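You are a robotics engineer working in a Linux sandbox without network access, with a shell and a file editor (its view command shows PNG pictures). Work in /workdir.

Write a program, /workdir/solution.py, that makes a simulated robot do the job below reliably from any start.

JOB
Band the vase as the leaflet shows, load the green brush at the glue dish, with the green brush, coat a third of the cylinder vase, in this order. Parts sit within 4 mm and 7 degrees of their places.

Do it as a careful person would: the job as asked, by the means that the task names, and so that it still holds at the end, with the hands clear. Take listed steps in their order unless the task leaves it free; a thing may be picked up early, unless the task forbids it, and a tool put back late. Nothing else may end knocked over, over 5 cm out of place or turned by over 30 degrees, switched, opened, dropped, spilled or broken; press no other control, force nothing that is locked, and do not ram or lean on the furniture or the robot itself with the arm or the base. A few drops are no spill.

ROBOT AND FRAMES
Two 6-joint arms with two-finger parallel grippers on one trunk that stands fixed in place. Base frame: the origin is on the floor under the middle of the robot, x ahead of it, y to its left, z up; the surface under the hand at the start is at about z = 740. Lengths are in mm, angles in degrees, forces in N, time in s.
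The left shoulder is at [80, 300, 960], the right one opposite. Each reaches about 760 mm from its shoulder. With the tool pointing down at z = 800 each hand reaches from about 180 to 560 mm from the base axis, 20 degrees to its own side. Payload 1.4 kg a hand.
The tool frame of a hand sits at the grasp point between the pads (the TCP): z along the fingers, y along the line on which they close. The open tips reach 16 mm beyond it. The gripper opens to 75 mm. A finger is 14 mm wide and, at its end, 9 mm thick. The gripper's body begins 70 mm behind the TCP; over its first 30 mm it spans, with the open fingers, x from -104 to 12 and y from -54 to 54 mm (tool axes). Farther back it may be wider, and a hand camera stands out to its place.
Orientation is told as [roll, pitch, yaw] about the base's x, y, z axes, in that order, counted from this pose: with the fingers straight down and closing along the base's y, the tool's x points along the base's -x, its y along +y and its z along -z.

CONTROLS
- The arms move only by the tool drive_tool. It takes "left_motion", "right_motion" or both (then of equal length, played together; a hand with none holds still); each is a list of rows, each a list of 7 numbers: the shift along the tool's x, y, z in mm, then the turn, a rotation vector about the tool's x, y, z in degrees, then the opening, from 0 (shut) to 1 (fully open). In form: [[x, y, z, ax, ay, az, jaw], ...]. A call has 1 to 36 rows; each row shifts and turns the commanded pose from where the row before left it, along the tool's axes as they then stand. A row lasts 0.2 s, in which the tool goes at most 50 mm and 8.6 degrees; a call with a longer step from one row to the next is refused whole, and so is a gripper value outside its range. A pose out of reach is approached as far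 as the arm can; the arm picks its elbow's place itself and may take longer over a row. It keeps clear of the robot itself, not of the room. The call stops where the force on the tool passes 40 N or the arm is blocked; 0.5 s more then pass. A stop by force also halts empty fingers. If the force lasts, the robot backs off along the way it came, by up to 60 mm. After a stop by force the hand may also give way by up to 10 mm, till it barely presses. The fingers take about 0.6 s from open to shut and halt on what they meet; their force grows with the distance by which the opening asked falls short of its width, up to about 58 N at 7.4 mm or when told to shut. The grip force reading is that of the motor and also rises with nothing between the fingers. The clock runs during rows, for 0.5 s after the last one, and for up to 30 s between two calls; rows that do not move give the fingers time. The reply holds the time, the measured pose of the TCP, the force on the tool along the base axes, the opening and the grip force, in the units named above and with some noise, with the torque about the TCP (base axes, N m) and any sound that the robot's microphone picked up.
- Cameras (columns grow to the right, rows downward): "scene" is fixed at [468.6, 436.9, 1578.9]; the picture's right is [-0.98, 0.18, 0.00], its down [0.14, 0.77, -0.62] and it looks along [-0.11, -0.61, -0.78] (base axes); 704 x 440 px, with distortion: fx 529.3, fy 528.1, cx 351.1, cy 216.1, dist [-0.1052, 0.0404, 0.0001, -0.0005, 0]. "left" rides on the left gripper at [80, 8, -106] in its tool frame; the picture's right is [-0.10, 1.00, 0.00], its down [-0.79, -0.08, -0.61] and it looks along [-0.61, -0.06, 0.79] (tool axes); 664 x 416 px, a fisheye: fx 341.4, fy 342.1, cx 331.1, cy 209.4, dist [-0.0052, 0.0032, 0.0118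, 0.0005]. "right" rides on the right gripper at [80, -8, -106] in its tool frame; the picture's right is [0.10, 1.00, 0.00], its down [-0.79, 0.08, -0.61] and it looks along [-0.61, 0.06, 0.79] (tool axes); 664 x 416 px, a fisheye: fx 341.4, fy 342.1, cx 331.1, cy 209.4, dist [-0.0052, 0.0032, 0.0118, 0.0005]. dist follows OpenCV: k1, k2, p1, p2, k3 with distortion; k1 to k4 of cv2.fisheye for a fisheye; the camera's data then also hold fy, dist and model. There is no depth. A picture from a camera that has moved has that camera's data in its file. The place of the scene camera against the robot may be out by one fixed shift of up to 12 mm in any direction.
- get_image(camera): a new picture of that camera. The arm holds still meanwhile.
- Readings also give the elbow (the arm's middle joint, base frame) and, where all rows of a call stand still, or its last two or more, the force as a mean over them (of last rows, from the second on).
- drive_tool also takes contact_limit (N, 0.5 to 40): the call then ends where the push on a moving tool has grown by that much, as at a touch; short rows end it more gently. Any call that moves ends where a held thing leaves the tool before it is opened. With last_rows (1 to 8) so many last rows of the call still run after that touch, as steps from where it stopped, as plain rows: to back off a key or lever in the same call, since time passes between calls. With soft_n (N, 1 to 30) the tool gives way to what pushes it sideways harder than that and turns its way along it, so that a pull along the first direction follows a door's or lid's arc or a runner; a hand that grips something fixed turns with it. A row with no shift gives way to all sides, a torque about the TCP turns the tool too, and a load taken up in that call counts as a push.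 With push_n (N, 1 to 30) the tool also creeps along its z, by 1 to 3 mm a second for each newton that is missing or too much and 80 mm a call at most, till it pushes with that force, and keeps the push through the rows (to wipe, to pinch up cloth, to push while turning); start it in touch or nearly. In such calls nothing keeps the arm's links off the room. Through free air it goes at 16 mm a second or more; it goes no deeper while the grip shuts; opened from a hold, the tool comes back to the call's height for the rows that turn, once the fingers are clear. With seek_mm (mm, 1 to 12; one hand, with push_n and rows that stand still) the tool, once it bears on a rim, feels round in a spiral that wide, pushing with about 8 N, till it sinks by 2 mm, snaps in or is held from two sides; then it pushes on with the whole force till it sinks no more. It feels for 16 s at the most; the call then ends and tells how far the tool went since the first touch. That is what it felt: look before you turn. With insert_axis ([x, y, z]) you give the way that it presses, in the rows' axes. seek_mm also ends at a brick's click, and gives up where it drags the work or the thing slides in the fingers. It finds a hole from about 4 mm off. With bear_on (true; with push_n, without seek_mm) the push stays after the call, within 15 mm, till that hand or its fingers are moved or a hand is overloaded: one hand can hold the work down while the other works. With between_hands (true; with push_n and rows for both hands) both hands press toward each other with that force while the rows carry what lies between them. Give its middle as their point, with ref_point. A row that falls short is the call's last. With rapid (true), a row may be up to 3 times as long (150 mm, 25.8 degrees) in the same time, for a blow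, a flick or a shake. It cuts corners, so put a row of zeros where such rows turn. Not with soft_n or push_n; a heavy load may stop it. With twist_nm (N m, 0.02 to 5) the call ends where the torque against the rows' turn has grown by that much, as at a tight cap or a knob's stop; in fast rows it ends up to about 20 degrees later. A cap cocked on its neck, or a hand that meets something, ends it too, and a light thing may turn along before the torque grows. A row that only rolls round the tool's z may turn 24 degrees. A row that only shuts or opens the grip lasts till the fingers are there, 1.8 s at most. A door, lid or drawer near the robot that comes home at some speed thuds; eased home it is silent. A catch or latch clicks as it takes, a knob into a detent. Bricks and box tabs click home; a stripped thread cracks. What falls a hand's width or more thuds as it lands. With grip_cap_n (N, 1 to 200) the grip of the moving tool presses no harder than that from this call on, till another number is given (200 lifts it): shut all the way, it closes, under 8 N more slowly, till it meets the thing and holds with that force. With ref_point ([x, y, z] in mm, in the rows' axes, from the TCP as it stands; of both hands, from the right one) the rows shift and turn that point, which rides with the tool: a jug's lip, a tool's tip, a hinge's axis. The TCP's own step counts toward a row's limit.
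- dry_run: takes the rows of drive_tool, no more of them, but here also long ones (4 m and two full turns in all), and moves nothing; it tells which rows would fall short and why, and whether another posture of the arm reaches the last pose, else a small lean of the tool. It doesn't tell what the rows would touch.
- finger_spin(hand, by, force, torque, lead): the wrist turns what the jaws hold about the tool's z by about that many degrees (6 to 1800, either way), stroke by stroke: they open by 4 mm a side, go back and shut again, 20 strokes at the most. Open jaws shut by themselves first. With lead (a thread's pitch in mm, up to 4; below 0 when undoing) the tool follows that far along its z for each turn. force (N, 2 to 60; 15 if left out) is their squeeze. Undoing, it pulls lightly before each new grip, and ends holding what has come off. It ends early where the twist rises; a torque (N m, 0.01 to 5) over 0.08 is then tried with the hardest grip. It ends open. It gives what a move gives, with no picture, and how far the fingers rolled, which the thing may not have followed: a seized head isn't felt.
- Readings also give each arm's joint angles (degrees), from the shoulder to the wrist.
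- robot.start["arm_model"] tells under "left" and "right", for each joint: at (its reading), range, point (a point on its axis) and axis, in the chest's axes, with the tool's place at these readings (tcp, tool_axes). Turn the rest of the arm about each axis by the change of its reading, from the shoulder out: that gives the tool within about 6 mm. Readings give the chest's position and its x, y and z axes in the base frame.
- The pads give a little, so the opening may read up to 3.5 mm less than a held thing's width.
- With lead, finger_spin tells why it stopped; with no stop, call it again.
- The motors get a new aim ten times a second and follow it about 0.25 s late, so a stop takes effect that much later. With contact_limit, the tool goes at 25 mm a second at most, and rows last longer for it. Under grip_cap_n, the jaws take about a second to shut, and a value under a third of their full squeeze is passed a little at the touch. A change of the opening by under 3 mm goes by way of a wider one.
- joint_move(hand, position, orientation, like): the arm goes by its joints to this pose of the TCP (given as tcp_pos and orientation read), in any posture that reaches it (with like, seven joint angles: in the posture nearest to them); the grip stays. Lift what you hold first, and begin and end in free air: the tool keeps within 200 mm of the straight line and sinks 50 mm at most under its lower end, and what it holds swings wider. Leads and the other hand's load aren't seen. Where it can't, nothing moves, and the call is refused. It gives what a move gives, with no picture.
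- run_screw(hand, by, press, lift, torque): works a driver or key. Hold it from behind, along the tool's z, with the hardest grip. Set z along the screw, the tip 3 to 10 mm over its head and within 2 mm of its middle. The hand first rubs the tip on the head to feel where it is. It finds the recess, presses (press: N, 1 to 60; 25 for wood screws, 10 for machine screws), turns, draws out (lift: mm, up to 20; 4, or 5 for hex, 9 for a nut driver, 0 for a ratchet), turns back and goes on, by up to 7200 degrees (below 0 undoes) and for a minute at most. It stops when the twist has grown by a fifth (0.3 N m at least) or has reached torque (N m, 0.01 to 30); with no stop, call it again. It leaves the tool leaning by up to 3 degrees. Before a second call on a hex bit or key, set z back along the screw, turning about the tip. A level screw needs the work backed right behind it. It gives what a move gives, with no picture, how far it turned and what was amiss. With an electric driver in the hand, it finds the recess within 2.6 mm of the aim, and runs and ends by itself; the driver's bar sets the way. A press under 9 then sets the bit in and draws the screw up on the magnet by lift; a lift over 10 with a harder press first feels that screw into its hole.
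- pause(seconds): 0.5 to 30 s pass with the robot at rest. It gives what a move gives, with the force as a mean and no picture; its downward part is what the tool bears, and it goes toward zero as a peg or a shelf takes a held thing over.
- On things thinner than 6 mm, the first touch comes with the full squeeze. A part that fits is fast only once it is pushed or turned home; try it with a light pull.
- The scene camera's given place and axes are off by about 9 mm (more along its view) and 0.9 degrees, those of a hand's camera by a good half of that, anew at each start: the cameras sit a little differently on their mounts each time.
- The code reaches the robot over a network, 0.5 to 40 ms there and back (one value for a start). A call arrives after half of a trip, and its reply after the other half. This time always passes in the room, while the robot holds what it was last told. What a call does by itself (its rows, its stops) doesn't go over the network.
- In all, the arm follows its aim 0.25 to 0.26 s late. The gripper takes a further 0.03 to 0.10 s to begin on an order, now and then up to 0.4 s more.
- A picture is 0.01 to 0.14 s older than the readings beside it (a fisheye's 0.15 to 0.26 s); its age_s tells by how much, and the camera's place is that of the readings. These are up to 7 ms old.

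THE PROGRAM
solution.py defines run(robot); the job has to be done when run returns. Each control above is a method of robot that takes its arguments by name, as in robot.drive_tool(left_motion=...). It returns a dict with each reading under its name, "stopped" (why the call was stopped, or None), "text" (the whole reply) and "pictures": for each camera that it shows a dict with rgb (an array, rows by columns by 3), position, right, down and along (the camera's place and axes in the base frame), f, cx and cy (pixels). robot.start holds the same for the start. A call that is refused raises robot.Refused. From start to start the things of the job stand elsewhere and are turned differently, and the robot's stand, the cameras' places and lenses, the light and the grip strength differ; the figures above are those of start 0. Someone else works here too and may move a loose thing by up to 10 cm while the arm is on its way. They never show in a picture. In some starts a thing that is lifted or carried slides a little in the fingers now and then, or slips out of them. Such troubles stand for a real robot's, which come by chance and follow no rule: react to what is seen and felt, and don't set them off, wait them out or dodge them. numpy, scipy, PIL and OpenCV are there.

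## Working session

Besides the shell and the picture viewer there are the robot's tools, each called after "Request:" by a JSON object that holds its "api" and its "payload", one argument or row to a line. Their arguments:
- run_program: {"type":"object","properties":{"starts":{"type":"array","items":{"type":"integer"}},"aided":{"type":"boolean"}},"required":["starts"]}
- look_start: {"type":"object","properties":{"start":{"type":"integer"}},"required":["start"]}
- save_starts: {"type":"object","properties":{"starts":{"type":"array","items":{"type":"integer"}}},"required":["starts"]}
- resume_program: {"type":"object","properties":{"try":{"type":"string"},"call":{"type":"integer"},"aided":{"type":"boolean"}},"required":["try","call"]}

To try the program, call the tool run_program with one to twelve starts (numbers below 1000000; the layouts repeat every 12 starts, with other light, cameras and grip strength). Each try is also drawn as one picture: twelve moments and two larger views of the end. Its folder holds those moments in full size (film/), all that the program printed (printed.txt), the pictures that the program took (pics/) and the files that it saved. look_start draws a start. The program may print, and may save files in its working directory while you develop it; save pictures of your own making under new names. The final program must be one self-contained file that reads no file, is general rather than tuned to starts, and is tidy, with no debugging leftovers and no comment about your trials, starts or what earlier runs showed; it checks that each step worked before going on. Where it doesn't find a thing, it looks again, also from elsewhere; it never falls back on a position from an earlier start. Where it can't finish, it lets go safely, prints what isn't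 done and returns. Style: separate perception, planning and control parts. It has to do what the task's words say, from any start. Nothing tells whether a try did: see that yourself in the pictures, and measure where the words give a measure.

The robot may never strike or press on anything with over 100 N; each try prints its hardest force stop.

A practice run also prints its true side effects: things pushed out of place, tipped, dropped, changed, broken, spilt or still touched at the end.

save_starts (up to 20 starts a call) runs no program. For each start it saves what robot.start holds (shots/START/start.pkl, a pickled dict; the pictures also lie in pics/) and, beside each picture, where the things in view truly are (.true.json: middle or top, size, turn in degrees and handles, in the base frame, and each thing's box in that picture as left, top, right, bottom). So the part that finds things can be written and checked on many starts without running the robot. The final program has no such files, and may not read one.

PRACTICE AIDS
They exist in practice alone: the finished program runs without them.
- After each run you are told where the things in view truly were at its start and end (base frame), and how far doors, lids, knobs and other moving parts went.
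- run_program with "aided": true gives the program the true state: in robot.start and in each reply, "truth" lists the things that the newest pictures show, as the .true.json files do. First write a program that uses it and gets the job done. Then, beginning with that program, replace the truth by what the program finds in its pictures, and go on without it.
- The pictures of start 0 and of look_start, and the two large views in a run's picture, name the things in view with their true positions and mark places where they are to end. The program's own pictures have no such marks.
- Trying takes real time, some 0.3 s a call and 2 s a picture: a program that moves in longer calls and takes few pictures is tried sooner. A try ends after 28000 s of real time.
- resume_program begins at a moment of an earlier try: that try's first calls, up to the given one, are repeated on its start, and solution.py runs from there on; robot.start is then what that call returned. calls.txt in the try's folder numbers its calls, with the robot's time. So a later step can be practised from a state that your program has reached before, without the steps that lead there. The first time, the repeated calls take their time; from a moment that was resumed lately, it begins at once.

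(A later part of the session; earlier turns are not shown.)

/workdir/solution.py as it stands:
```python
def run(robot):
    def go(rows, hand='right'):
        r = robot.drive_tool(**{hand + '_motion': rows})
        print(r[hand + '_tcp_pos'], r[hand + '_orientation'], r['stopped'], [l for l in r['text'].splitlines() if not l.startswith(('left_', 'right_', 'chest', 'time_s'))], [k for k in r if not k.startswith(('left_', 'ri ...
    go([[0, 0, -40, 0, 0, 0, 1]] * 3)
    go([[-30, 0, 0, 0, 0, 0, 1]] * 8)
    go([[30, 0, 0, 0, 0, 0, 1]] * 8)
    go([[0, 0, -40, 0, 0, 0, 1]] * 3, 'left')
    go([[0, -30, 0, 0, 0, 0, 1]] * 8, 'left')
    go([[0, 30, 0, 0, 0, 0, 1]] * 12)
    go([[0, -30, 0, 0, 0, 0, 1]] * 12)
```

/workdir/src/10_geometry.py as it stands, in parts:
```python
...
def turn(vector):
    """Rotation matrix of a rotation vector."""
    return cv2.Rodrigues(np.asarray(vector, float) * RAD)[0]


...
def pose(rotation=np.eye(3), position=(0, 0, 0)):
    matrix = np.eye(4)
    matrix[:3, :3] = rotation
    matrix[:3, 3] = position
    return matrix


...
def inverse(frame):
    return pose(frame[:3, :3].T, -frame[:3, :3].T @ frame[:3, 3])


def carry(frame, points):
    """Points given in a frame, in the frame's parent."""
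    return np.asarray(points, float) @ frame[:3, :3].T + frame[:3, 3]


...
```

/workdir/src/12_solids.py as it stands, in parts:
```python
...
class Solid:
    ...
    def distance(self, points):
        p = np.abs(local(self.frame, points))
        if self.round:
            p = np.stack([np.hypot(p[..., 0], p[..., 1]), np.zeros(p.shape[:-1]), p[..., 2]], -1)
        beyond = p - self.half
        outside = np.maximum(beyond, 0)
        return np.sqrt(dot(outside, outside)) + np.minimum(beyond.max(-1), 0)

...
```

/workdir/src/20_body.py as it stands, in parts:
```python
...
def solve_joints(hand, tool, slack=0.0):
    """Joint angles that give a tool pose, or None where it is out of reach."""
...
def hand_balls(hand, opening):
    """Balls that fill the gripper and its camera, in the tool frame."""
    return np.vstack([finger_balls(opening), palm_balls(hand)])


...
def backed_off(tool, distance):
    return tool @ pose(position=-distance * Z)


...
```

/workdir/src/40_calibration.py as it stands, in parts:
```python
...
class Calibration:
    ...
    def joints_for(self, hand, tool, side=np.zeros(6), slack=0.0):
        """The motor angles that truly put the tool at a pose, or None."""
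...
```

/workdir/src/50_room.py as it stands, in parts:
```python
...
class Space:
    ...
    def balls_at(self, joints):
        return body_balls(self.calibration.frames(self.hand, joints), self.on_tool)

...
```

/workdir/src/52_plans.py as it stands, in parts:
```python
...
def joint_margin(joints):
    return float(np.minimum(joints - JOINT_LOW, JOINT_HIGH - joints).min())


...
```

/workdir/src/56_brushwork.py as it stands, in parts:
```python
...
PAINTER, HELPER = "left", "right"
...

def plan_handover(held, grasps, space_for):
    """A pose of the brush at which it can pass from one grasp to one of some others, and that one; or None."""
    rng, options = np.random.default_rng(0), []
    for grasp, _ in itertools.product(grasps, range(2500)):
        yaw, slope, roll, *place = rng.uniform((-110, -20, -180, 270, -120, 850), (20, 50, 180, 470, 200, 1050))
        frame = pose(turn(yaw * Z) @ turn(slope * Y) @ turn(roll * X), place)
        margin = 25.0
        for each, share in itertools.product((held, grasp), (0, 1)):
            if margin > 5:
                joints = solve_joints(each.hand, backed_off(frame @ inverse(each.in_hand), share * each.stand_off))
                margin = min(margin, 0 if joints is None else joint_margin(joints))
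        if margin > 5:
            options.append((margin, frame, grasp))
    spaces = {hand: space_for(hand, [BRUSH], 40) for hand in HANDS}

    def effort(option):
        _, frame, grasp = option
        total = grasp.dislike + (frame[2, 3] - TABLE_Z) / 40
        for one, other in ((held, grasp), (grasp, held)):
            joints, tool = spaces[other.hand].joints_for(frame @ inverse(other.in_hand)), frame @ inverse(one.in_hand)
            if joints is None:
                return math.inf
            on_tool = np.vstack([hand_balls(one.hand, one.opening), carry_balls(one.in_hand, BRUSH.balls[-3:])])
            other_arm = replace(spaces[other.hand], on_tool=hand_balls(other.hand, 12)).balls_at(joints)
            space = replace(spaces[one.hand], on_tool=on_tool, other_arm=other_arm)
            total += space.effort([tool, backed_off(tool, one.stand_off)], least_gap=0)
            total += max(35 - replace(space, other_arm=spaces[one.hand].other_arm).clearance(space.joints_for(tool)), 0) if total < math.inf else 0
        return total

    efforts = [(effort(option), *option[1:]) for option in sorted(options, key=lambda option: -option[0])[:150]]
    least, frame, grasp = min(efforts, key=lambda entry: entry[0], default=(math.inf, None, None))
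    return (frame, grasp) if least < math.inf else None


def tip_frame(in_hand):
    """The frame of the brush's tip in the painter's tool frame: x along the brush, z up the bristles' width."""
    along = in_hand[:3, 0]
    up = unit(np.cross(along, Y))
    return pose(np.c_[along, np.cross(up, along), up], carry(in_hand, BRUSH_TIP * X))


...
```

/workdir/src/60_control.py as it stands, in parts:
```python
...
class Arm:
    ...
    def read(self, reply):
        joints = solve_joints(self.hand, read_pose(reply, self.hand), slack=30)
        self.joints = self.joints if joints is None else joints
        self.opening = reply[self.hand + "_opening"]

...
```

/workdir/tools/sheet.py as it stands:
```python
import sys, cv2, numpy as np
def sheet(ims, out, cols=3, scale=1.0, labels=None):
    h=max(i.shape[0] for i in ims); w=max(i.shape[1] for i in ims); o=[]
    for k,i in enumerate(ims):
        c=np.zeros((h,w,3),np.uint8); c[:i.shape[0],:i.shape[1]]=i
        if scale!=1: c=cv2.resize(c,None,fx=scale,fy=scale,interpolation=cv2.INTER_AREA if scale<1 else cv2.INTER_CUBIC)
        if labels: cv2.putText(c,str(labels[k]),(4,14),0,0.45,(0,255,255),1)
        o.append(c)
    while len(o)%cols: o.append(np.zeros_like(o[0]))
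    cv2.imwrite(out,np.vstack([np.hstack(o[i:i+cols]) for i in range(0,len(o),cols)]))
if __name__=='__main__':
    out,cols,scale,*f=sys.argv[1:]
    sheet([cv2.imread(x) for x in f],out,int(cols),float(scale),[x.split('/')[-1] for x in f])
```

```bash
cd /workdir && cat src/70_assembly.py src/90_run.py; cat exp/debug.py; cat exp/p2.py; cat tools/build.py
```

```text
# ======================================================================================
# The job: finding the things and putting the vase together
# ======================================================================================

LAST_GAP, FIRST_DEPTH = 10.0, 9.0


class Builder(Worker):
    """Finds things, takes them and seats them."""

    def begin(self):
        """Learn how the cameras sit, clear the view and find the board roughly."""
        pictures = self.robot.start["pictures"]
        for hand, arm in self.arms.items():
            self.calibration.find_mount(View(pictures[hand]), arm.posture)
        views = [self.view_of(picture, camera) for camera, picture in pictures.items()]
        for hand in HANDS:
            self.slide(hand, parking_pose(hand), 200)
        self.calibration.expect_board(views + [self.look("scene")])

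    def locate(self):
        """Look around, round by round, until no thing is missing."""
        views = []
        for looks in lookouts(self.calibration.board, self.scene.last_seen(self.missing())):
            for hand, point, distance, elevation in looks:
                self.park(OTHER[hand])
                views.append(self.look_at(hand, point, distance, elevation))
            self.park(hand)
            views = [view for view in views if view is not None] + [self.look("scene")]
            if not self.calibration.board_settled or sum(map(self.calibration.revise, views)) < 2:
                self.calibration.settle_board(views)
                for view in views:
                    self.calibration.revise(view)
            self.scene.find(views, self.missing())
            if not self.missing():
                return
        raise Setback("the " + " and the ".join(kind.name for kind in self.missing()) + " cannot be found")

    def confirm(self, views, kind):
        if not self.scene.confirm(views, kind):
            raise Setback(f"the {kind.name} is not where it was")

    def take(self, kind, grasp, **options):
        """Come up to a thing, looking on the way, grip it, lift it and see how it sits in the fingers."""
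        hand, arm = grasp.hand, self.arms[grasp.hand]
        def aim():
            return self.scene.places[kind] @ inverse(grasp.in_hand)
        self.park(OTHER[hand])
        arm.grip(grasp.opening)
        self.go(hand, backed_off(aim(), grasp.stand_off))
        self.confirm([self.look(hand)], kind)
        self.slide(hand, backed_off(aim(), 0.55 * grasp.stand_off), 60)
        self.confirm([self.look(hand)], kind)
        self.reach(hand, aim())
        arm.grip(0)
        place = self.scene.lift(kind)
        if abs(arm.opening - grasp.width) > 3.5:
            raise Setback(f"the fingers have not closed on the {kind.name}")
        arm.held, arm.grasp, arm.in_hand = kind, grasp, inverse(self.tool(hand)) @ place
        arm.in_hand[:3, 3] -= Y * (local(self.tool(hand), place[:3, 3]) - grasp.in_hand[:3, 3])
        self.slide(hand, shifted(self.tool(hand), LIFT * Z), free=False)
        self.check_grip(hand, **options)

    def check_grip(self, hand, **options):
        arm = self.arms[hand]
        in_hand = self.scene.in_hand([self.look(hand, learn=False)], arm.held, self.tool(hand), arm.in_hand, **options)
        if in_hand is None:
            raise Setback(f"the {arm.held.name} does not sit in the fingers as it should")
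        arm.in_hand = in_hand

    def release(self, hand):
        """Open the fingers, and believe the thing to stay where it is."""
        arm = self.arms[hand]
        self.scene.places[arm.held] = self.tool(hand) @ arm.in_hand
        arm.held = None
        arm.grip(arm.grasp.opening)

    def clear_the_table(self):
        for hand in HANDS:
            self.park(hand)

    def holder_of(self, kind):
        return next((hand for hand, arm in self.arms.items() if arm.held is kind), None)

    def fetch(self, kind):
        """Take a part so that it can be seated, after moving it first if it lies too awkwardly."""
        for moved in (False, True):
            self.clear_the_table()
            grasp = plan_grasp(self.scene, kind, self.scene.places[kind], clasps(kind), self.empty_space)
            if grasp is not None:
                return self.take(kind, grasp)
            if not moved:
                self.move(kind)
        raise Setback(f"no hand can take the {kind.name}")

    def move(self, kind):
        """Stand a round thing on a better place."""
        self.clear_the_table()
        plan = plan_move(self.scene, kind, self.empty_space)
        if plan is None:
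            raise Setback(f"no hand can move the {kind.name} to a better place")
        grasp, site = plan
        self.take(kind, grasp)
        self.set_down(grasp.hand, site)

    def set_down(self, hand, site):
        """Stand a held round thing on a level place."""
        arm = self.arms[hand]
        kind = arm.held
        effort, spin = best_arrival(self.empty_space(hand, opening=arm.grasp.opening), arm.in_hand, site, 0)
        if effort == math.inf:
            raise Setback(f"the {kind.name} cannot be set down there")
        self.go(hand, shifted(spun(site, spin), HOVER * Z) @ inverse(arm.in_hand))
        self.check_grip(hand)
        self.slide(hand, shifted(spun(site, spin), -3 * Z) @ inverse(arm.in_hand), 25, free=False)
        self.release(hand)
        self.scene.places[kind] = self.scene.levelled(self.scene.places[kind])
        self.withdraw(hand, 80)
        self.confirm([self.look(hand)], kind)

    def watch(self, hand, point, tools):
        """Have a hand look at a point from the side, out of the way of some poses of the other hand."""
        space, other = self.space(hand), self.space(OTHER[hand])
        busy = [other.balls_at(joints) for joints in map(other.joints_for, tools) if joints is not None]
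        view = self.look_at(hand, point, 230, 20, replace(space, other_arm=np.vstack(busy)))
        if view is None:
            raise Setback(f"the {hand} hand finds no place to watch from")
        return view

    def line_up(self, hand, approach):
        """Bring a held part square over its seat. Gives its foot and the gap that is left."""
        doubt = 4.0
        for _ in range(8):
            measured = approach.measure({camera: self.look(camera, learn=False) for camera in HANDS}, self.tool(hand), doubt)
            if measured is None:
                raise Setback(f"the {approach.kind.name} and its seat are not both to be seen")
            (offset, lean), doubt = measured, 2.0
            self.arms[hand].in_hand = approach.seen[hand][0]
            part = self.tool(hand) @ self.arms[hand].in_hand
            foot, gap = part[:3, 3], -offset[2]
            downward = self.descent(hand, foot)[1]
            miss = offset - gap * downward
            if length(lean) > 2.0 or length(miss) > 4.0 or not 4 < gap < 18:
                self.slide(hand, nudged(part, np.r_[offset - LAST_GAP * downward, lean]) @ inverse(part) @ self.tool(hand), 25)
            elif length(miss) > 0.6:
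                self.nudge(hand, foot, miss)
            else:
                break
        return foot, gap

    def seat(self, kind):
        """Put a part on its base, under the eyes of both hands."""
        if self.holder_of(kind) is None:
            self.fetch(kind)
        hand, seat = self.holder_of(kind), SEATS[kind]
        arm, watcher = self.arms[hand], OTHER[hand]
        mouth, depth = seat_of(self.scene, kind, arm.in_hand)
        effort, spin = best_arrival(self.empty_space(hand, [VASE]), arm.in_hand, mouth, depth)
        if effort == math.inf:
            raise Setback(f"the {kind.name} cannot be brought to its seat")
        def tool_at(height):
            return spun(self.scene.places[seat.base], spin) @ pose(position=(seat.mouth + height) * Z) @ inverse(arm.in_hand)
        busy = [tool_at(HOVER), tool_at(-depth), backed_off(tool_at(-depth), 80)]
        self.confirm([self.watch(watcher, mouth[:3, 3], busy)], seat.base)
        self.go(hand, tool_at(HOVER))
        self.check_grip(hand)
        approach = Approach(self.scene, kind, arm.in_hand)
        for _ in range(4):
            foot, gap = self.line_up(hand, approach)
            travel = self.lower(hand, foot, gap + FIRST_DEPTH)
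            if travel > gap + 4:
                break
            self.lower(hand, foot - travel * Z, -LAST_GAP)
        else:
            raise Setback(f"the {kind.name} does not go into its seat")
        home = depth + (2 if depth >= seat.mouth - seat.rest else 0)
        self.slide(hand, shifted(self.tool(hand), (travel - gap - home) * mouth[:3, 2]), 30, free=False)
        self.release(hand)
        self.withdraw(hand, 85)
        self.inspect_seat(kind, [self.look(hand)], watcher)

    def inspect_seat(self, kind, views, watcher):
        seat = SEATS[kind]
        view = self.look_at(watcher, carry(self.scene.places[seat.base], (seat.rest + 15) * Z), 240, 25)
        if not self.scene.check_seat(views + [view] * (view is not None), kind):
            raise Setback(f"the {kind.name} does not sit in its place")


# ======================================================================================
# The job: its steps in their order
# ======================================================================================

MOST_SETBACKS = 12


class Job(Builder):
    def steps(self):
        """Each step's name, whether it is done, and what does it."""
        scene = self.scene
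        yield "find the things", not self.missing(), self.locate
        tower = scene.tower()
        yield "stand the pedestal within reach", VASE in tower or PEDESTAL in tower and is_good_site(scene, scene.places[PEDESTAL]), lambda: self.move(PEDESTAL)
        for kind in SEATS:
            yield f"seat the {kind.name}", kind in tower, lambda kind=kind: self.seat(kind)

    def recover(self):
        """After a setback: note what has left the fingers, and get the hands clear."""
        for hand, arm in self.arms.items():
            arm.wait()
            if arm.held is not None and abs(arm.opening - arm.grasp.width) > 4.5:
                self.scene.lose(arm.held, self.tool(hand) @ arm.in_hand)
                arm.held = None
            if arm.held is None:
                arm.grip(FULL_OPENING)
                if self.space(hand).clearance(arm.joints) < 20:
                    self.withdraw(hand, 80)

    def work(self):
        setbacks = 0
        while setbacks < MOST_SETBACKS:
            name, action = next(((name, action) for name, done, action in self.steps() if not done), (None, None))
            if action is None:
                break
            try:
                action()
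            except Setback as setback:
                setbacks += 1
                print(f"Setback in '{name}': {setback}.")
                self.recover()
        for hand in HANDS:
            self.park(hand)


def run(robot):
    job = Job(robot)
    job.begin()
    job.work()


# ---------------------------------------------------------------- debugging harness
import pickle, copyreg, os, time, functools, traceback
np.set_printoptions(precision=2, suppress=True, linewidth=220)
RESUME = None
class _P(pickle.Pickler):
    def persistent_id(s, o):
        if isinstance(o, Kind): return 'K' + o.name
        if isinstance(o, Logged): return 'robot'
        if isinstance(o, type) and o.__module__ == Job.__module__: return 'C' + o.__name__
def dump(o, f):
    with open(f, 'wb') as h: _P(h).dump(o)
class Logged:
    def __init__(s, robot): s.robot = robot; s.start = robot.start; s.Refused = robot.Refused; s.count = 0; s.t = 0; s.truth = {}; s.last = robot.start; s.pics = 0
    def __getattr__(s, name):
        def call(**kw):
            r = getattr(s.robot, name)(**kw); s.count += 1; s.t = r.get('time_s', s.t); s.last = r
            for t in r.get('truth') or []: s.truth[t['name']] = t
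            if r.get('stopped'): log('STOP', r['stopped'])
            if name == 'drive_tool' and any(w in r.get('text', '') for w in ('thud', 'sound', 'click')): log('SOUND', [l for l in r['text'].splitlines() if 'thud' in l or 'sound' in l])
            return r
        return call
R = None; DEPTH = [0]; SHOTS = []; LOG = open('log.txt', 'w')
def brief(v):
    if isinstance(v, Kind): return v.name
    if isinstance(v, Match): return f'M({brief(v.pose)} s{v.support:.2f} n{v.seen})'
    if isinstance(v, View): return f'V{getattr(v, "n", "")}'
    if isinstance(v, np.ndarray) and v.shape == (4, 4): return f'<{v[0,3]:.1f},{v[1,3]:.1f},{v[2,3]:.1f} t{min(tilt_of(v), 180 - tilt_of(v)):.1f} y{heading(v[:3,0]):.0f}>'
    if isinstance(v, np.ndarray): return str(v) if v.size <= 8 else f'arr{v.shape}'
    if isinstance(v, float): return f'{v:.2f}'
    if isinstance(v, (list, tuple)): return '(' + ' '.join(map(brief, v[:8])) + ')'
    if isinstance(v, dict): return '{' + ' '.join(f'{brief(k)}:{brief(x)}' for k, x in v.items()) + '}'
    if isinstance(v, (str, int, bool, type(None), np.bool_)): return str(v)
    if isinstance(v, Grasp): return f'Grasp({v.hand} tilt{180 - tilt_of(v.in_hand):.0f} {v.in_hand[:3,3]} off{v.stand_off:.0f} open{v.opening:.0f})'
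    return type(v).__name__
def log(*a): print(f'{R.count:4d} {R.t:6.1f} ' + ' ' * DEPTH[0] + ' '.join(map(brief, a)), file=LOG, flush=True)
def trace(owner, name, enter=False, after=None, args=True):
    f = getattr(owner, name) if not isinstance(owner, dict) else owner[name]
    @functools.wraps(f)
    def g(*a, **k):
        shown = [x for x in a if not isinstance(x, (Worker, Scene, Approach, Space))] if args else []
        if enter: log('>', name, *shown)
        DEPTH[0] += 1; t = time.process_time()
        try: r = f(*a, **k)
        finally: DEPTH[0] -= 1
        t = time.process_time() - t
        if not enter or r is not None: log(name, *([] if enter else shown), '=', r, *(after(*a) if after else []), *([f'cpu{t:.1f}'] if t > 1 and not enter else []))
        return r
    owner.__setitem__(name, g) if isinstance(owner, dict) else setattr(owner, name, g)
def truth_of(*names):
    return [f"{k.split()[0][:4]}:{t['centre']}t{t['tilt']}" for k, t in R.truth.items() if any(n in k for n in names)]
_look = Worker.look
def look(self, camera, learn=True):
    v = _look(self, camera, learn); v.n = len(SHOTS)
    SHOTS.append(dict(n=R.count, cam=camera, pose=v.pose, postures={h: vars(a.posture) for h, a in self.arms.items()}, tools={h: self.tool(h) for h in HANDS}, truth=R.last.get('truth'), label='',
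                      places={k.name: p for k, p in self.scene.places.items()}, held={h: (a.held.name, a.in_hand) for h, a in self.arms.items() if a.held}, board=self.calibration.board))
    log('look', camera, v, *(truth_of(*[a.held.name.split()[0] if a.held is not VASE else 'cylinder' for a in self.arms.values() if a.held], 'cylinder', 'pedestal') if R.truth and not learn else []))
    return v
Worker.look = look
_learn = Calibration.learn
def learn(self, view):
    ok = _learn(self, view)
    if not ok: log('  (board not matched)')
    return ok
Calibration.learn = learn
def install():
    for n in ('locate', 'take', 'seat', 'set_down', 'recover', 'line_up', 'watch', 'inspect_seat', 'withdraw', 'release', 'begin') + tuple(globals().get('MORE', ())):
        if hasattr(Job, n): trace(Job, n, enter=True)
    for n in ('go', 'slide'): trace(Worker, n, after=lambda s, h, T, *a: ['err', difference(s.tool(h), T), 'q', s.arms[h].joints.round()])
    trace(Worker, 'nudge'); trace(Worker, 'lower'); trace(Arm, 'grip', after=lambda s, *a: [s.opening])
    trace(Scene, 'find', after=lambda s, *a: [s.places]); trace(Scene, 'check_seat', after=lambda s, v, k: [s.places.get(k)]); trace(Scene, 'in_hand'); trace(Approach, 'measure')
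    trace(Calibration, 'settle_board', after=lambda s, *a: [s.board]); trace(Scene, 'confirm', after=lambda s, v, k, *a: [s.places.get(k)]); trace(Calibration, 'find_mount', after=lambda s, *a: [s.mount_support], args=False)
    g = globals()
    for n in ('search', 'plan_grasp', 'best_arrival', 'find_board') + tuple(g.get('MORE_FUNCTIONS', ())):
        if n != 'best_arrival': trace(g, n, args=False)
    _align_thing = align_thing
    def at(views, kind, *a, **k):
        m = _align_thing(views, kind, *a, **k); log('.', views, kind, m); return m
    g['align_thing'] = at
    _steps = Job.steps
    def steps(self):
        save(self); dump(self, f'state_{R.count}.pkl'); log('== state saved')
        yield from _steps(self)
    Job.steps = steps
def save(job): pickle.dump((SHOTS, [], job.calibration.__dict__), open('shots.pkl', 'wb'))
def load_job(path):
    class U(pickle.Unpickler):
        def persistent_load(s, p): return R if p == 'robot' else globals()[p[1:]] if p[0] == 'C' else next(k for k in KINDS if k.name == p[1:])
    return U(open(path, 'rb')).load()
_print = print
def run(robot):
    global R, print
    R = Logged(robot); install()
    def print(*a, **k):
        if 'file' not in k: log('PRINT', *a)
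        _print(*a, **k)
    job = None
    try:
        if RESUME:
            job = load_job(RESUME); R.count = int(RESUME.split('_')[-1][:-4])
        else:
            job = Job(R); job.begin()
        job.work()
    except Exception:
        log(traceback.format_exc()); _print(traceback.format_exc()[-700:])
    finally:
        if job: save(job); log('END', job.scene.places); _print('sim time', R.t, 'calls', R.count, 'pics', len(SHOTS), 'cpu', round(time.process_time()))
__name__ = 'm'; exec(open('/workdir/exp/p1.py').read())
def cached(i):
    p = f'/tmp/asm{i}.pkl'
    if not os.path.exists(p):
        S = assembled(i, []); pickle.dump({k.name: v for k, v in S.places.items()}, open(p, 'wb'))
    S = true_scene(i); P = pickle.load(open(p, 'rb')); S.places = {k: P[k.name] for k in KINDS}; S.seated = set(SEATS); return S
for i in map(int, sys.argv[1:]):
    S = cached(i); f = spacer(S); t = time.time()
    gs = cross_grasps(S, S.places[BRUSH], f); t1 = time.time()
    print(i, 'picks', len(gs), [(round(g.dislike), g.opening, inverse(g.in_hand)[0, 3].round(), round(180 - tilt_of(S.places[BRUSH] @ inverse(g.in_hand)))) for g in gs[:3]], f'{t1 - t:.1f}s')
    ho = plan_handover(gs[0], list(pen_grasps()), f) if gs else None; t2 = time.time()
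    if ho:
        F, pen = ho; print('   handover', F[:3, 3].round(), F[:3, 0], f('left').joints_for(F @ inverse(pen.in_hand)).round(), f('right').joints_for(F @ inverse(gs[0].in_hand)).round(), f'{t2 - t1:.1f}s')
    else: print('   NO HANDOVER'); pen = next(pen_grasps())
    sp = f('left', [BRUSH]); D = S.places[DISH]; tip = plan_dip(sp, pen.in_hand, D); t3 = time.time()
    if tip is None: print('   NO DIP')
    else: print('   dip', tip[:3, 3].round(), tip[:3, 0], round(room_in_dish(carry(tip, BRUSH_PROFILE)), 1), sp.joints_for(D @ tip @ inverse(tip_frame(pen.in_hand))).round(), f'{t3 - t2:.1f}s')
    V = S.places[VASE]; st = [plan_stroke(sp, pen.in_hand, V, a) for a in range(0, 360, 12)]
    print('   strokes', V[:2, 3].round(), sum(s.effort < math.inf for s in st), ' '.join('-' if s.effort == math.inf else f'{s.grazing}/{s.effort:.0f}' for s in st), f'{time.time() - t3:.1f}s', flush=True)
import sys, glob
# build.py [extra files...]  -> solution.py ; without extras the final program
parts=[open(f).read() for f in sorted(glob.glob('/workdir/src/*.py'))+sys.argv[1:]]
open('/workdir/solution.py','w').write(''.join(parts))
```

```bash
cd /workdir && cat exp/p1.py tools/dev.py tools/show.py tools/smoke.py; ls runs | tail -30; ls exp tools
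```

```text
# planners offline on true layouts
exec(open('/workdir/tools/dev.py').read())
def true_scene(i):
    b, places = pickle.load(open(f'/workdir/exp/scene{i}.pkl', 'rb')); S = Scene(); S.calibration.state[54:] = b
    S.places = {k: places[k.name] for k in KINDS}; return S
def spacer(S):
    def f(hand, without=(), opening=75):
        o = OTHER[hand]; q = S.calibration.joints_for(o, parking_pose(o))
        return Space(S.calibration, hand, hand_balls(hand, opening), S.ground(), S.solids(without), body_balls(S.calibration.frames(o, q), hand_balls(o, 75)))
    return f
def show(g): return None if g is None else f'{g.hand[0]} t{180 - tilt_of(g.in_hand):.0f} w{g.width:.0f}'
def assembled(i, out=[]):
    S = true_scene(i); f = spacer(S)
    def move(k):
        m = plan_move(S, k, f); out.append(f'{k.name[:4]} move ' + (f'{length(m[1][:3,3]-S.places[k][:3,3]):.0f} {m[1][:2,3].round()} {show(m[0])}' if m else 'None'))
        if m: S.places[k] = m[1]
    if not is_good_site(S, S.places[PEDESTAL]): move(PEDESTAL)
    for k, seat in SEATS.items():
        g = plan_grasp(S, k, S.places[k], clasps(k), f)
        if g is None: move(k); g = plan_grasp(S, k, S.places[k], clasps(k), f)
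        out.append(f'{k.name[:4]} {show(g)}' + (f' d{depth_of_reach(k, g.in_hand):.0f}' if g else '')); S.places[k] = S.places[seat.base] @ pose(position=seat.rest * Z)
    return S
if __name__ == '__main__':
  for i in range(12):
    out = []; t = time.time(); assembled(i, out); print(i, ' | '.join(out), f'{time.time() - t:.1f}s', flush=True)
import glob, pickle, json, sys, time, os
for f in sorted(glob.glob('/workdir/src/*.py')): exec(compile(open(f).read(), f, 'exec'))
sys.path.insert(0, '/workdir/tools')
from sheet import sheet
np.set_printoptions(precision=2, suppress=True, linewidth=200)
def load_start(i): return pickle.load(open(f'/workdir/shots/{i}/start.pkl', 'rb'))
def start_truth(i):
    th = {}
    for c in ['scene', 'left', 'right']:
        for k in range(i % 12, 32, 12):
            for t in json.load(open(f'/workdir/shots/{k}/pics/000_{c}.true.json'))['things']: th[t['name']] = t
    return th
def canvas(view, s=2, gamma=0.8, mask=False):
    im = (255 * np.clip(view.rgb / 1.15, 0, 1) ** gamma).astype(np.uint8)[..., ::-1].copy()
    if mask: im[view.free * view.open_to < 9000] = (im[view.free * view.open_to < 9000] * [1, 0.6, 1]).astype(np.uint8)
    return cv2.resize(im, None, fx=s, fy=s, interpolation=cv2.INTER_CUBIC)
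def dots(im, px, s=2, col=(0, 0, 255), r=1):
    for u in px:
        if abs(u).max() < 3000: cv2.circle(im, tuple(np.round(((u + 0.5) * s - 0.5) * 8).astype(int)), int(r * 8), col, -1, cv2.LINE_AA, 3)
def draw(im, view, shape, frame, s=2, col=(0, 0, 255), r=1):
    P = carry(frame, shape(local(frame, view.eye)).points); dots(im, view.project(P)[view.sees(P)], s, col, r)
def around(im, view, point, s=2, size=90):
    u = np.round(view.project(point) * s).astype(int); p = cv2.copyMakeBorder(im, size * s, size * s, size * s, size * s, 0)
    u = np.clip(u, 0, [im.shape[1], im.shape[0]]); return p[u[1]:u[1] + 2 * size * s, u[0]:u[0] + 2 * size * s]
def fit_mount(view, hand, opening):
    view.pose = nominal_mount(hand); T = transport(view.eye, np.zeros(3))
    m = align([view], finger_shape(hand, opening), pose(), T @ np.diag(np.square([4.5, 3.5, 5, .3, .05, .3])) @ T.T, 800)
    view.pose = view.given
    return inverse(m.pose) @ nominal_mount(hand), m.support
def mask_hand(view, hand, mount, opening):
    tool = view.pose @ inverse(mount)
    for hull in gripper_hulls(hand, opening): view.hide(carry(tool, hull))
def fit_params(make, p, groups, sig, rounds=4, width=(2, 1.2, 0.8, 0.7, 0.7, 0.7, 0.7, 0.7)):
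    """make(p)->shape; groups: list of [views, pose, spread]; joint fit of shape parameters."""
    p = np.array(p, float); p0 = p.copy(); n = len(p); sig = np.broadcast_to(sig, n)
    for it in range(rounds):
        H = np.diag(1 / sig ** 2.); bb = (p0 - p) / sig ** 2; sup = []; poses = []
        for views, guess, spread in groups:
            cov = np.diag(np.square(spread)) if np.ndim(spread) == 1 else spread
            m = align(views, make(p), guess, cov, 100); sup.append(m.support); poses.append(m.pose); A = []; y = []
            for v in views:
                eye = local(m.pose, v.eye); out = make(p)(eye); pts, px, nr = out.in_view(v, m.pose); vis = v.sees(pts)
                if vis.sum() < 3: continue
                J, pl, su = edges_near(v, out, m.pose, np.zeros((6, 6))); vote = su * np.exp(-.5 * (pl / width[it]) ** 2); j = vote.argmax(1); w = np.sqrt(vote.max(1)); r = pl[np.arange(len(j)), j]
                try: Jp = np.stack([((v.project(carry(m.pose, make(p + 1e-4 * e)(eye).points)) - px) * nr).sum(1)[vis] / 1e-4 for e in np.eye(n)], 1)
                except ValueError: continue
                A.append(np.c_[Jp, J] * w[:, None]); y.append(r * w)
            if not A: continue
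            A = np.vstack(A); y = np.concatenate(y); N = A.T @ A / .6 ** 2; b = A.T @ y / .6 ** 2; P = np.linalg.inv(cov + 1e-6 * np.eye(6)); N[n:, n:] += P; b[n:] -= P @ difference(m.pose, guess)
            K = N[:n, n:] @ np.linalg.inv(N[n:, n:]); H += N[:n, :n] - K @ N[n:, :n]; bb += b[:n] - K @ b[n:]
        p = p + np.linalg.solve(H, bb); print(it, 'support', np.percentile(sup, [0, 10, 50, 90]), p)
    return p, poses

NAMES = dict(pedestal='pedestal', vase='cylinder vase', wide='wide', lipped='lipped', brush='green brush', dish='dish', leaflet='leaflet', board='project board')
def pick_truth(truths, n):
    return next((t for k, t in truths.items() if NAMES[n] in k), None)
def load_pic(path):
    p = json.load(open(path[:-4] + '.json')); p['rgb'] = cv2.imread(path)[..., ::-1]; return p
def load_run(folder, only=None):
    """views of a rig run, with poses, masks and the truth restated in the run's own gauge"""
    shots, log, cal = pickle.load(open(folder + '/shots.pkl', 'rb')); C = Calibration(); vars(C).update(cal)
    files = sorted(f for f in glob.glob(folder + '/pics/*.png') if not os.path.basename(f).startswith('000_'))[-len(shots):]
    truths = {}; out = []
    for s in shots[::-1]:
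        for t in s['truth'] or []: truths[t['name']] = t
    for s, f in zip(shots, files):
        for t in s['truth'] or []: truths[t['name']] = t
        if only and not only(s): continue
        v = View(load_pic(f)); v.pose = s['pose']; v.shot = s; v.label = s['label']; v.cam = s['cam']; v.file = f; v.truths = dict(truths); v.cal = C; v.posture = None if s['cam'] == 'scene' else Posture(**s['postures'][s['cam']])
        for h in HANDS:
            P = Posture(**s['postures'][h])
            if h == s['cam']:
                for hull in gripper_hulls(h, P.opening): v.hide(carry(s['tools'][h], hull))
            else: v.hide_behind_balls(body_balls(C.frames(h, P.joints), hand_balls(h, P.opening)))
        v.hide_behind_boxes(TRUNK[:3])
        out.append(v)
    return out, C
def true_pose(v, n):
    """upright pose of a thing's centre in the gauge of the run"""
    B = pick_truth(v.truths, 'board'); t = pick_truth(v.truths, n)
    G = v.cal.board @ inverse(flat_pose(*B['centre'][:2], BOARD_Z, B['yaw']))
    return G @ flat_pose(*t['centre'], t['yaw']), t['tilt']
# show.py RUN out.png scale size  n[:what] ...   : views with the believed outlines (red) and the true ones (green), cropped around a thing
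exec(open('/workdir/tools/dev.py').read())
KN = dict(pedestal=PEDESTAL, vase=VASE, wide=WIDE_BAND, lipped=LIPPED_BAND, brush=BRUSH, dish=DISH)
def views_of(run, wanted):
    folder = glob.glob(f'/workdir/runs/{run}*')[0]; shots = pickle.load(open(folder + '/shots.pkl', 'rb'))[0]; ns = {shots[k]['n'] for k in wanted}
    vs, C = load_run(folder, lambda s: s['n'] in ns); by = {v.shot['n']: v for v in vs}
    out = [by[shots[k]['n']] for k in wanted]
    for v in out:
        v.places = {k: v.shot['places'][k.name] for k in KINDS if k.name in v.shot['places']}
        for h, (n, H) in v.shot['held'].items(): v.places[next(k for k in KINDS if k.name == n)] = v.shot['tools'][h] @ H
    return out
if __name__ == '__main__':
    run, out, s, size = sys.argv[1], sys.argv[2], int(sys.argv[3]), int(sys.argv[4]); tiles = []
    specs = [a.split(':') for a in sys.argv[5:]]
    for v, sp in zip(views_of(run, [int(a[0]) for a in specs]), specs):
        im = canvas(v, s)
        if len(sp) < 4 or sp[3] != 'raw':
            for k, P in v.places.items():
                if k is not LEAFLET: draw(im, v, shape_among([k], v.places), P, s, (0, 0, 255), 0.8)
        if len(sp) > 1: im = around(im, v, carry(v.places[KN[sp[1]]], (float(sp[2]) if len(sp) > 2 else 0) * (X if sp[1] == 'brush' else Z)), s, size)
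        im = im.copy(); cv2.putText(im, f'V{sp[0]} {v.cam}', (4, 16), 0, 0.55, (0, 255, 255), 1); tiles.append(im)
    cols = max(1, min(len(tiles), 1500 // tiles[0].shape[1])); H, W = max(t.shape[0] for t in tiles), max(t.shape[1] for t in tiles)
    tiles = [cv2.copyMakeBorder(t, 0, H - t.shape[0], 0, W - t.shape[1], 0) for t in tiles]; tiles += [tiles[0] * 0] * (-len(tiles) % cols)
    cv2.imwrite(out, np.vstack([np.hstack(tiles[k:k + cols]) for k in range(0, len(tiles), cols)]))
# runs solution.py the way the runner does, on a kinematic stand-in, until the first pictures
import runpy, os, pickle, sys
os.makedirs('/tmp/fake', exist_ok=True); os.chdir('/tmp/fake')
g = runpy.run_path('/workdir/solution.py')
class Stop(Exception): pass
class Fake:
    class Refused(Exception): pass
    def __init__(s): s.start = pickle.load(open('/workdir/shots/9/start.pkl', 'rb')); s.T = {h: g['read_pose'](s.start, h) for h in g['HANDS']}; s.r = dict(s.start, stopped=None)
    def drive_tool(s, **kw):
        for h in g['HANDS']:
            for r in kw.get(h + '_motion') or []: s.T[h] = s.T[h] @ g['pose'](g['turn'](r[3:6]), r[:3])
            s.r[h + '_tcp_pos'] = s.T[h][:3, 3].tolist(); s.r[h + '_orientation'] = g['Rotation'].from_matrix(s.T[h][:3, :3] @ g['FINGERS_DOWN']).as_euler('xyz', degrees=True).tolist()
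        return dict(s.r)
    def get_image(s, camera): raise Stop
g['run'](Fake())
015_start9
016_start9
017_start9
018_start9
019_start9
020_start9
021_start36
021_start37
021_start38
021_start39
021_start40
021_start41
021_start42
021_start43
021_start44
021_start45
021_start46
021_start47
022_start45
022_start46
022_start47
023_start51
023_start54
023_start57
023_start58
024_start51
024_start54
024_start57
024_start58
025_start2
exp:
a1.py
a2.py
a3.py
a4.py
a5.py
a6.py
b1.py
b2.py
b3.py
base.py
c1.py
d1.py
d2.py
d3.py
d4.py
debug.py
e1.py
e10.py
e11.py
e12.py
e13.py
e14.py
e2.py
e3.py
e4.py
e5.py
e6.py
e7.py
e8.py
e9.py
f1.py
f2.py
g1.py
h1.py
p0.py
p1.py
p2.py
p3.py
paint.py
poses.pkl
rec.pkl
rig.py
s1.py
scene0.pkl
scene1.pkl
scene10.pkl
scene11.pkl
scene2.pkl
scene3.pkl
scene4.pkl
scene5.pkl
scene6.pkl
scene7.pkl
scene8.pkl
scene9.pkl
t1.py
vis.py

tools:
build.py
crop.py
dev.py
fake.py
grid.py
plot.py
sheet.py
show.py
smoke.py
```

```bash
cd /workdir && python - <<'EOF'
import re
p='src/56_brushwork.py'; s=open(p).read()
a=s.index('def plan_handover'); b=s.index('def tip_frame')
s=s[:a]+'''def plan_handover(held, grasps, space_for):
    """A pose of the brush at which it can pass from one grasp to one of some others, and that one; or None."""
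    rng, options = np.random.default_rng(0), []
    for grasp, _ in itertools.product(grasps, range(2500)):
        yaw, slope, roll, *place = rng.uniform((-110, -20, -180, 270, -120, 850), (20, 50, 180, 500, 200, 1050))
        frame = pose(turn(yaw * Z) @ turn(slope * Y) @ turn(roll * X), place)
        margin = 25.0
        for each, share in itertools.product((held, grasp), (0, 1)):
            if margin > 5:
                joints = solve_joints(each.hand, backed_off(frame @ inverse(each.in_hand), share * each.stand_off))
                margin = min(margin, 0 if joints is None else joint_margin(joints))
        if margin > 5:
            options.append((margin, frame, grasp))
    spaces = {hand: space_for(hand, [BRUSH], 12) for hand in HANDS}

    def effort(frame, grasp):
        room = min(solid.distance(carry(frame, BRUSH.balls[:, :3])).min() for solid in spaces[PAINTER].solids + spaces[PAINTER].ground)
        total = grasp.dislike + (frame[2, 3] - TABLE_Z) / 40 + max(60 - room, 0)
        for one, other in ((held, grasp), (grasp, held)):
            joints, tool = spaces[other.hand].joints_for(frame @ inverse(other.in_hand)), frame @ inverse(one.in_hand)
            if joints is None or room < 35:
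                return math.inf
            space = replace(spaces[one.hand], on_tool=hand_balls(one.hand, one.opening))
            tools = [tool, backed_off(tool, one.stand_off)]
            total += space.effort(tools, least_gap=18) / 2
            total += replace(space, other_arm=spaces[other.hand].balls_at(joints)).effort(tools, least_gap=2) / 2
        return total

    efforts = [(effort(*option[1:]), *option[1:]) for option in sorted(options, key=lambda option: -option[0])[:150]]
    least, frame, grasp = min(efforts, key=lambda entry: entry[0], default=(math.inf, None, None))
    return (frame, grasp) if least < math.inf else None


'''+s[b:]
open(p,'w').write(s)
EOF
python exp/p2.py 0 1 2 3 4 5 6 7 8 9 10 11 2>&1 | grep -v strokes
```

```text
0 picks 30 [(5, 34.0, np.float64(-1.0), 18), (5, 34.0, np.float64(-2.0), 5), (7, 34.0, np.float64(-3.0), 8)] 0.7s
   handover [305.  73. 882.] [ 0.01 -0.86 -0.51] [ -9.  18. 117.  49. 147.  14.] [ 55.  13. 126. -10.  77. -28.] 7.1s
   dip [ 6. -5.  8.] [ 0.46 -0.41 -0.79] 9.6 [-19.  46.  65.  44. 102.  23.] 1.0s
1 picks 24 [(4, 34.0, np.float64(-1.0), 18), (5, 34.0, np.float64(-2.0), 5), (9, 34.0, np.float64(0.0), 30)] 0.8s
   handover [305.  73. 882.] [ 0.01 -0.86 -0.51] [ -9.  18. 117.  49. 147.  14.] [ 55.  13. 127. -11.  79. -28.] 6.3s
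   dip [ 12. -16.  10.] [ 0.5  -0.69 -0.53] 8.9 [ -5.  44.  88.   3. 111.  20.] 0.4s
2 picks 36 [(7, 34.0, np.float64(-2.0), 5), (10, 34.0, np.float64(-3.0), 8), (13, 25.0, np.float64(-2.0), 5)] 0.8s
   handover [418. 136. 892.] [ 0.56 -0.61 -0.56] [ -7.  -2. 129.  17. 123.   3.] [ 50.  32. 115. -34.  75. -56.] 6.9s
   dip [  4. -16.   9.] [ 0.17 -0.72 -0.67] 18.4 [ -5.  -5. 145.   3.  90.  -0.] 1.3s
3 picks 36 [(12, 34.0, np.float64(11.0), 18), (13, 34.0, np.float64(10.0), 5), (15, 34.0, np.float64(10.0), 8)] 0.6s
   handover [305.  73. 882.] [ 0.01 -0.86 -0.51] [ -9.  18. 117.  49. 147.  14.] [ 52.  12. 127.  -8.  72. -29.] 6.5s
   dip [ 11. -12.   9.] [ 0.5  -0.55 -0.67] 9.0 [-10.  45.  74.  30. 114.  34.] 0.9s
4 picks 20 [(16, 34.0, np.float64(-0.0), 18), (17, 34.0, np.float64(-1.0), 5), (18, 34.0, np.float64(-2.0), 8)] 0.8s
   handover [356. 114. 906.] [ 0.58 -0.32 -0.75] [-38. -11. 125.  35.  82.   9.] [ 39.  35. 127. -68.  31. -39.] 8.5s
   dip [-12.  16.  10.] [-0.5   0.68 -0.53] 8.9 [ -7.  57.  60.  42. 134.  60.] 0.9s
5 picks 21 [(18, 34.0, np.float64(11.0), 8), (19, 34.0, np.float64(10.0), 5), (19, 34.0, np.float64(22.0), 5)] 0.8s
   handover [302. -91. 946.] [ 0.42 -0.57 -0.71] [-48.   0. 117.  21. 103. -72.] [  9.  18. 119.  52.  35.  64.] 6.3s
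   dip [-12. -11.  10.] [-0.6  -0.53 -0.6 ] 7.8 [-32.  58.  54.  40.  56. -45.] 0.7s
6 picks 24 [(4, 34.0, np.float64(-1.0), 18), (8, 34.0, np.float64(0.0), 30), (10, 25.0, np.float64(-1.0), 18)] 0.6s
   handover [305.  73. 882.] [ 0.01 -0.86 -0.51] [ -9.  18. 117.  49. 147.  14.] [ 54.  13. 126. -10.  77. -28.] 7.7s
   dip [-13.   9.  10.] [-0.66  0.45 -0.6 ] 6.5 [  0.  50.  69.  26. 117.  33.] 0.7s
7 picks 54 [(13, 34.0, np.float64(11.0), 18), (14, 34.0, np.float64(10.0), 5), (15, 34.0, np.float64(12.0), 30)] 0.6s
   handover [305.  73. 882.] [ 0.01 -0.86 -0.51] [ -9.  18. 117.  49. 147.  14.] [ 53.  12. 127.  -8.  74. -29.] 7.5s
   dip [ 13. -16.  10.] [ 0.53 -0.67 -0.53] 8.8 [ -9.  23. 124. -15.  90.  -0.] 1.2s
8 picks 43 [(19, 34.0, np.float64(20.0), 30), (20, 34.0, np.float64(-4.0), 18), (20, 34.0, np.float64(19.0), 40)] 0.5s
   NO HANDOVER
   dip [ -2. -29.  11.] [-0.05 -0.93 -0.37] 11.5 [-14.  51.  90. -20.  90.  -0.] 0.5s
9 picks 24 [(4, 34.0, np.float64(-1.0), 18), (8, 34.0, np.float64(0.0), 30), (10, 34.0, np.float64(-2.0), 5)] 0.4s
   handover [305.  73. 882.] [ 0.01 -0.86 -0.51] [ -9.  18. 117.  49. 147.  14.] [ 55.  13. 127. -11.  77. -28.] 6.2s
   dip [ -9. -27.  11.] [-0.29 -0.88 -0.37] 11.5 [-12.  44. 104. -27.  90.   0.] 0.6s
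10 picks 50 [(21, 34.0, np.float64(24.0), 30), (22, 34.0, np.float64(13.0), 40), (22, 34.0, np.float64(10.0), 5)] 1.2s
   handover [305.  73. 882.] [ 0.01 -0.86 -0.51] [ -9.  18. 117.  49. 147.  14.] [ 48.  12. 140. -31.  66. -28.] 4.7s
   dip [ 7. -4.  7.] [ 0.48 -0.26 -0.84] 9.0 [ 2. 45. 63. 48. 95. 11.] 1.0s
11 picks 114 [(17, 34.0, np.float64(10.0), 5), (18, 34.0, np.float64(11.0), 18), (19, 34.0, np.float64(9.0), 8)] 1.5s
   handover [305.  73. 882.] [ 0.01 -0.86 -0.51] [ -9.  18. 117.  49. 147.  14.] [ 57.  16. 116.  10.  86. -28.] 7.9s
   dip [ 12. -16.  10.] [ 0.51 -0.68 -0.53] 8.9 [-12.  28. 117. -13.  90.  -0.] 1.0s
```

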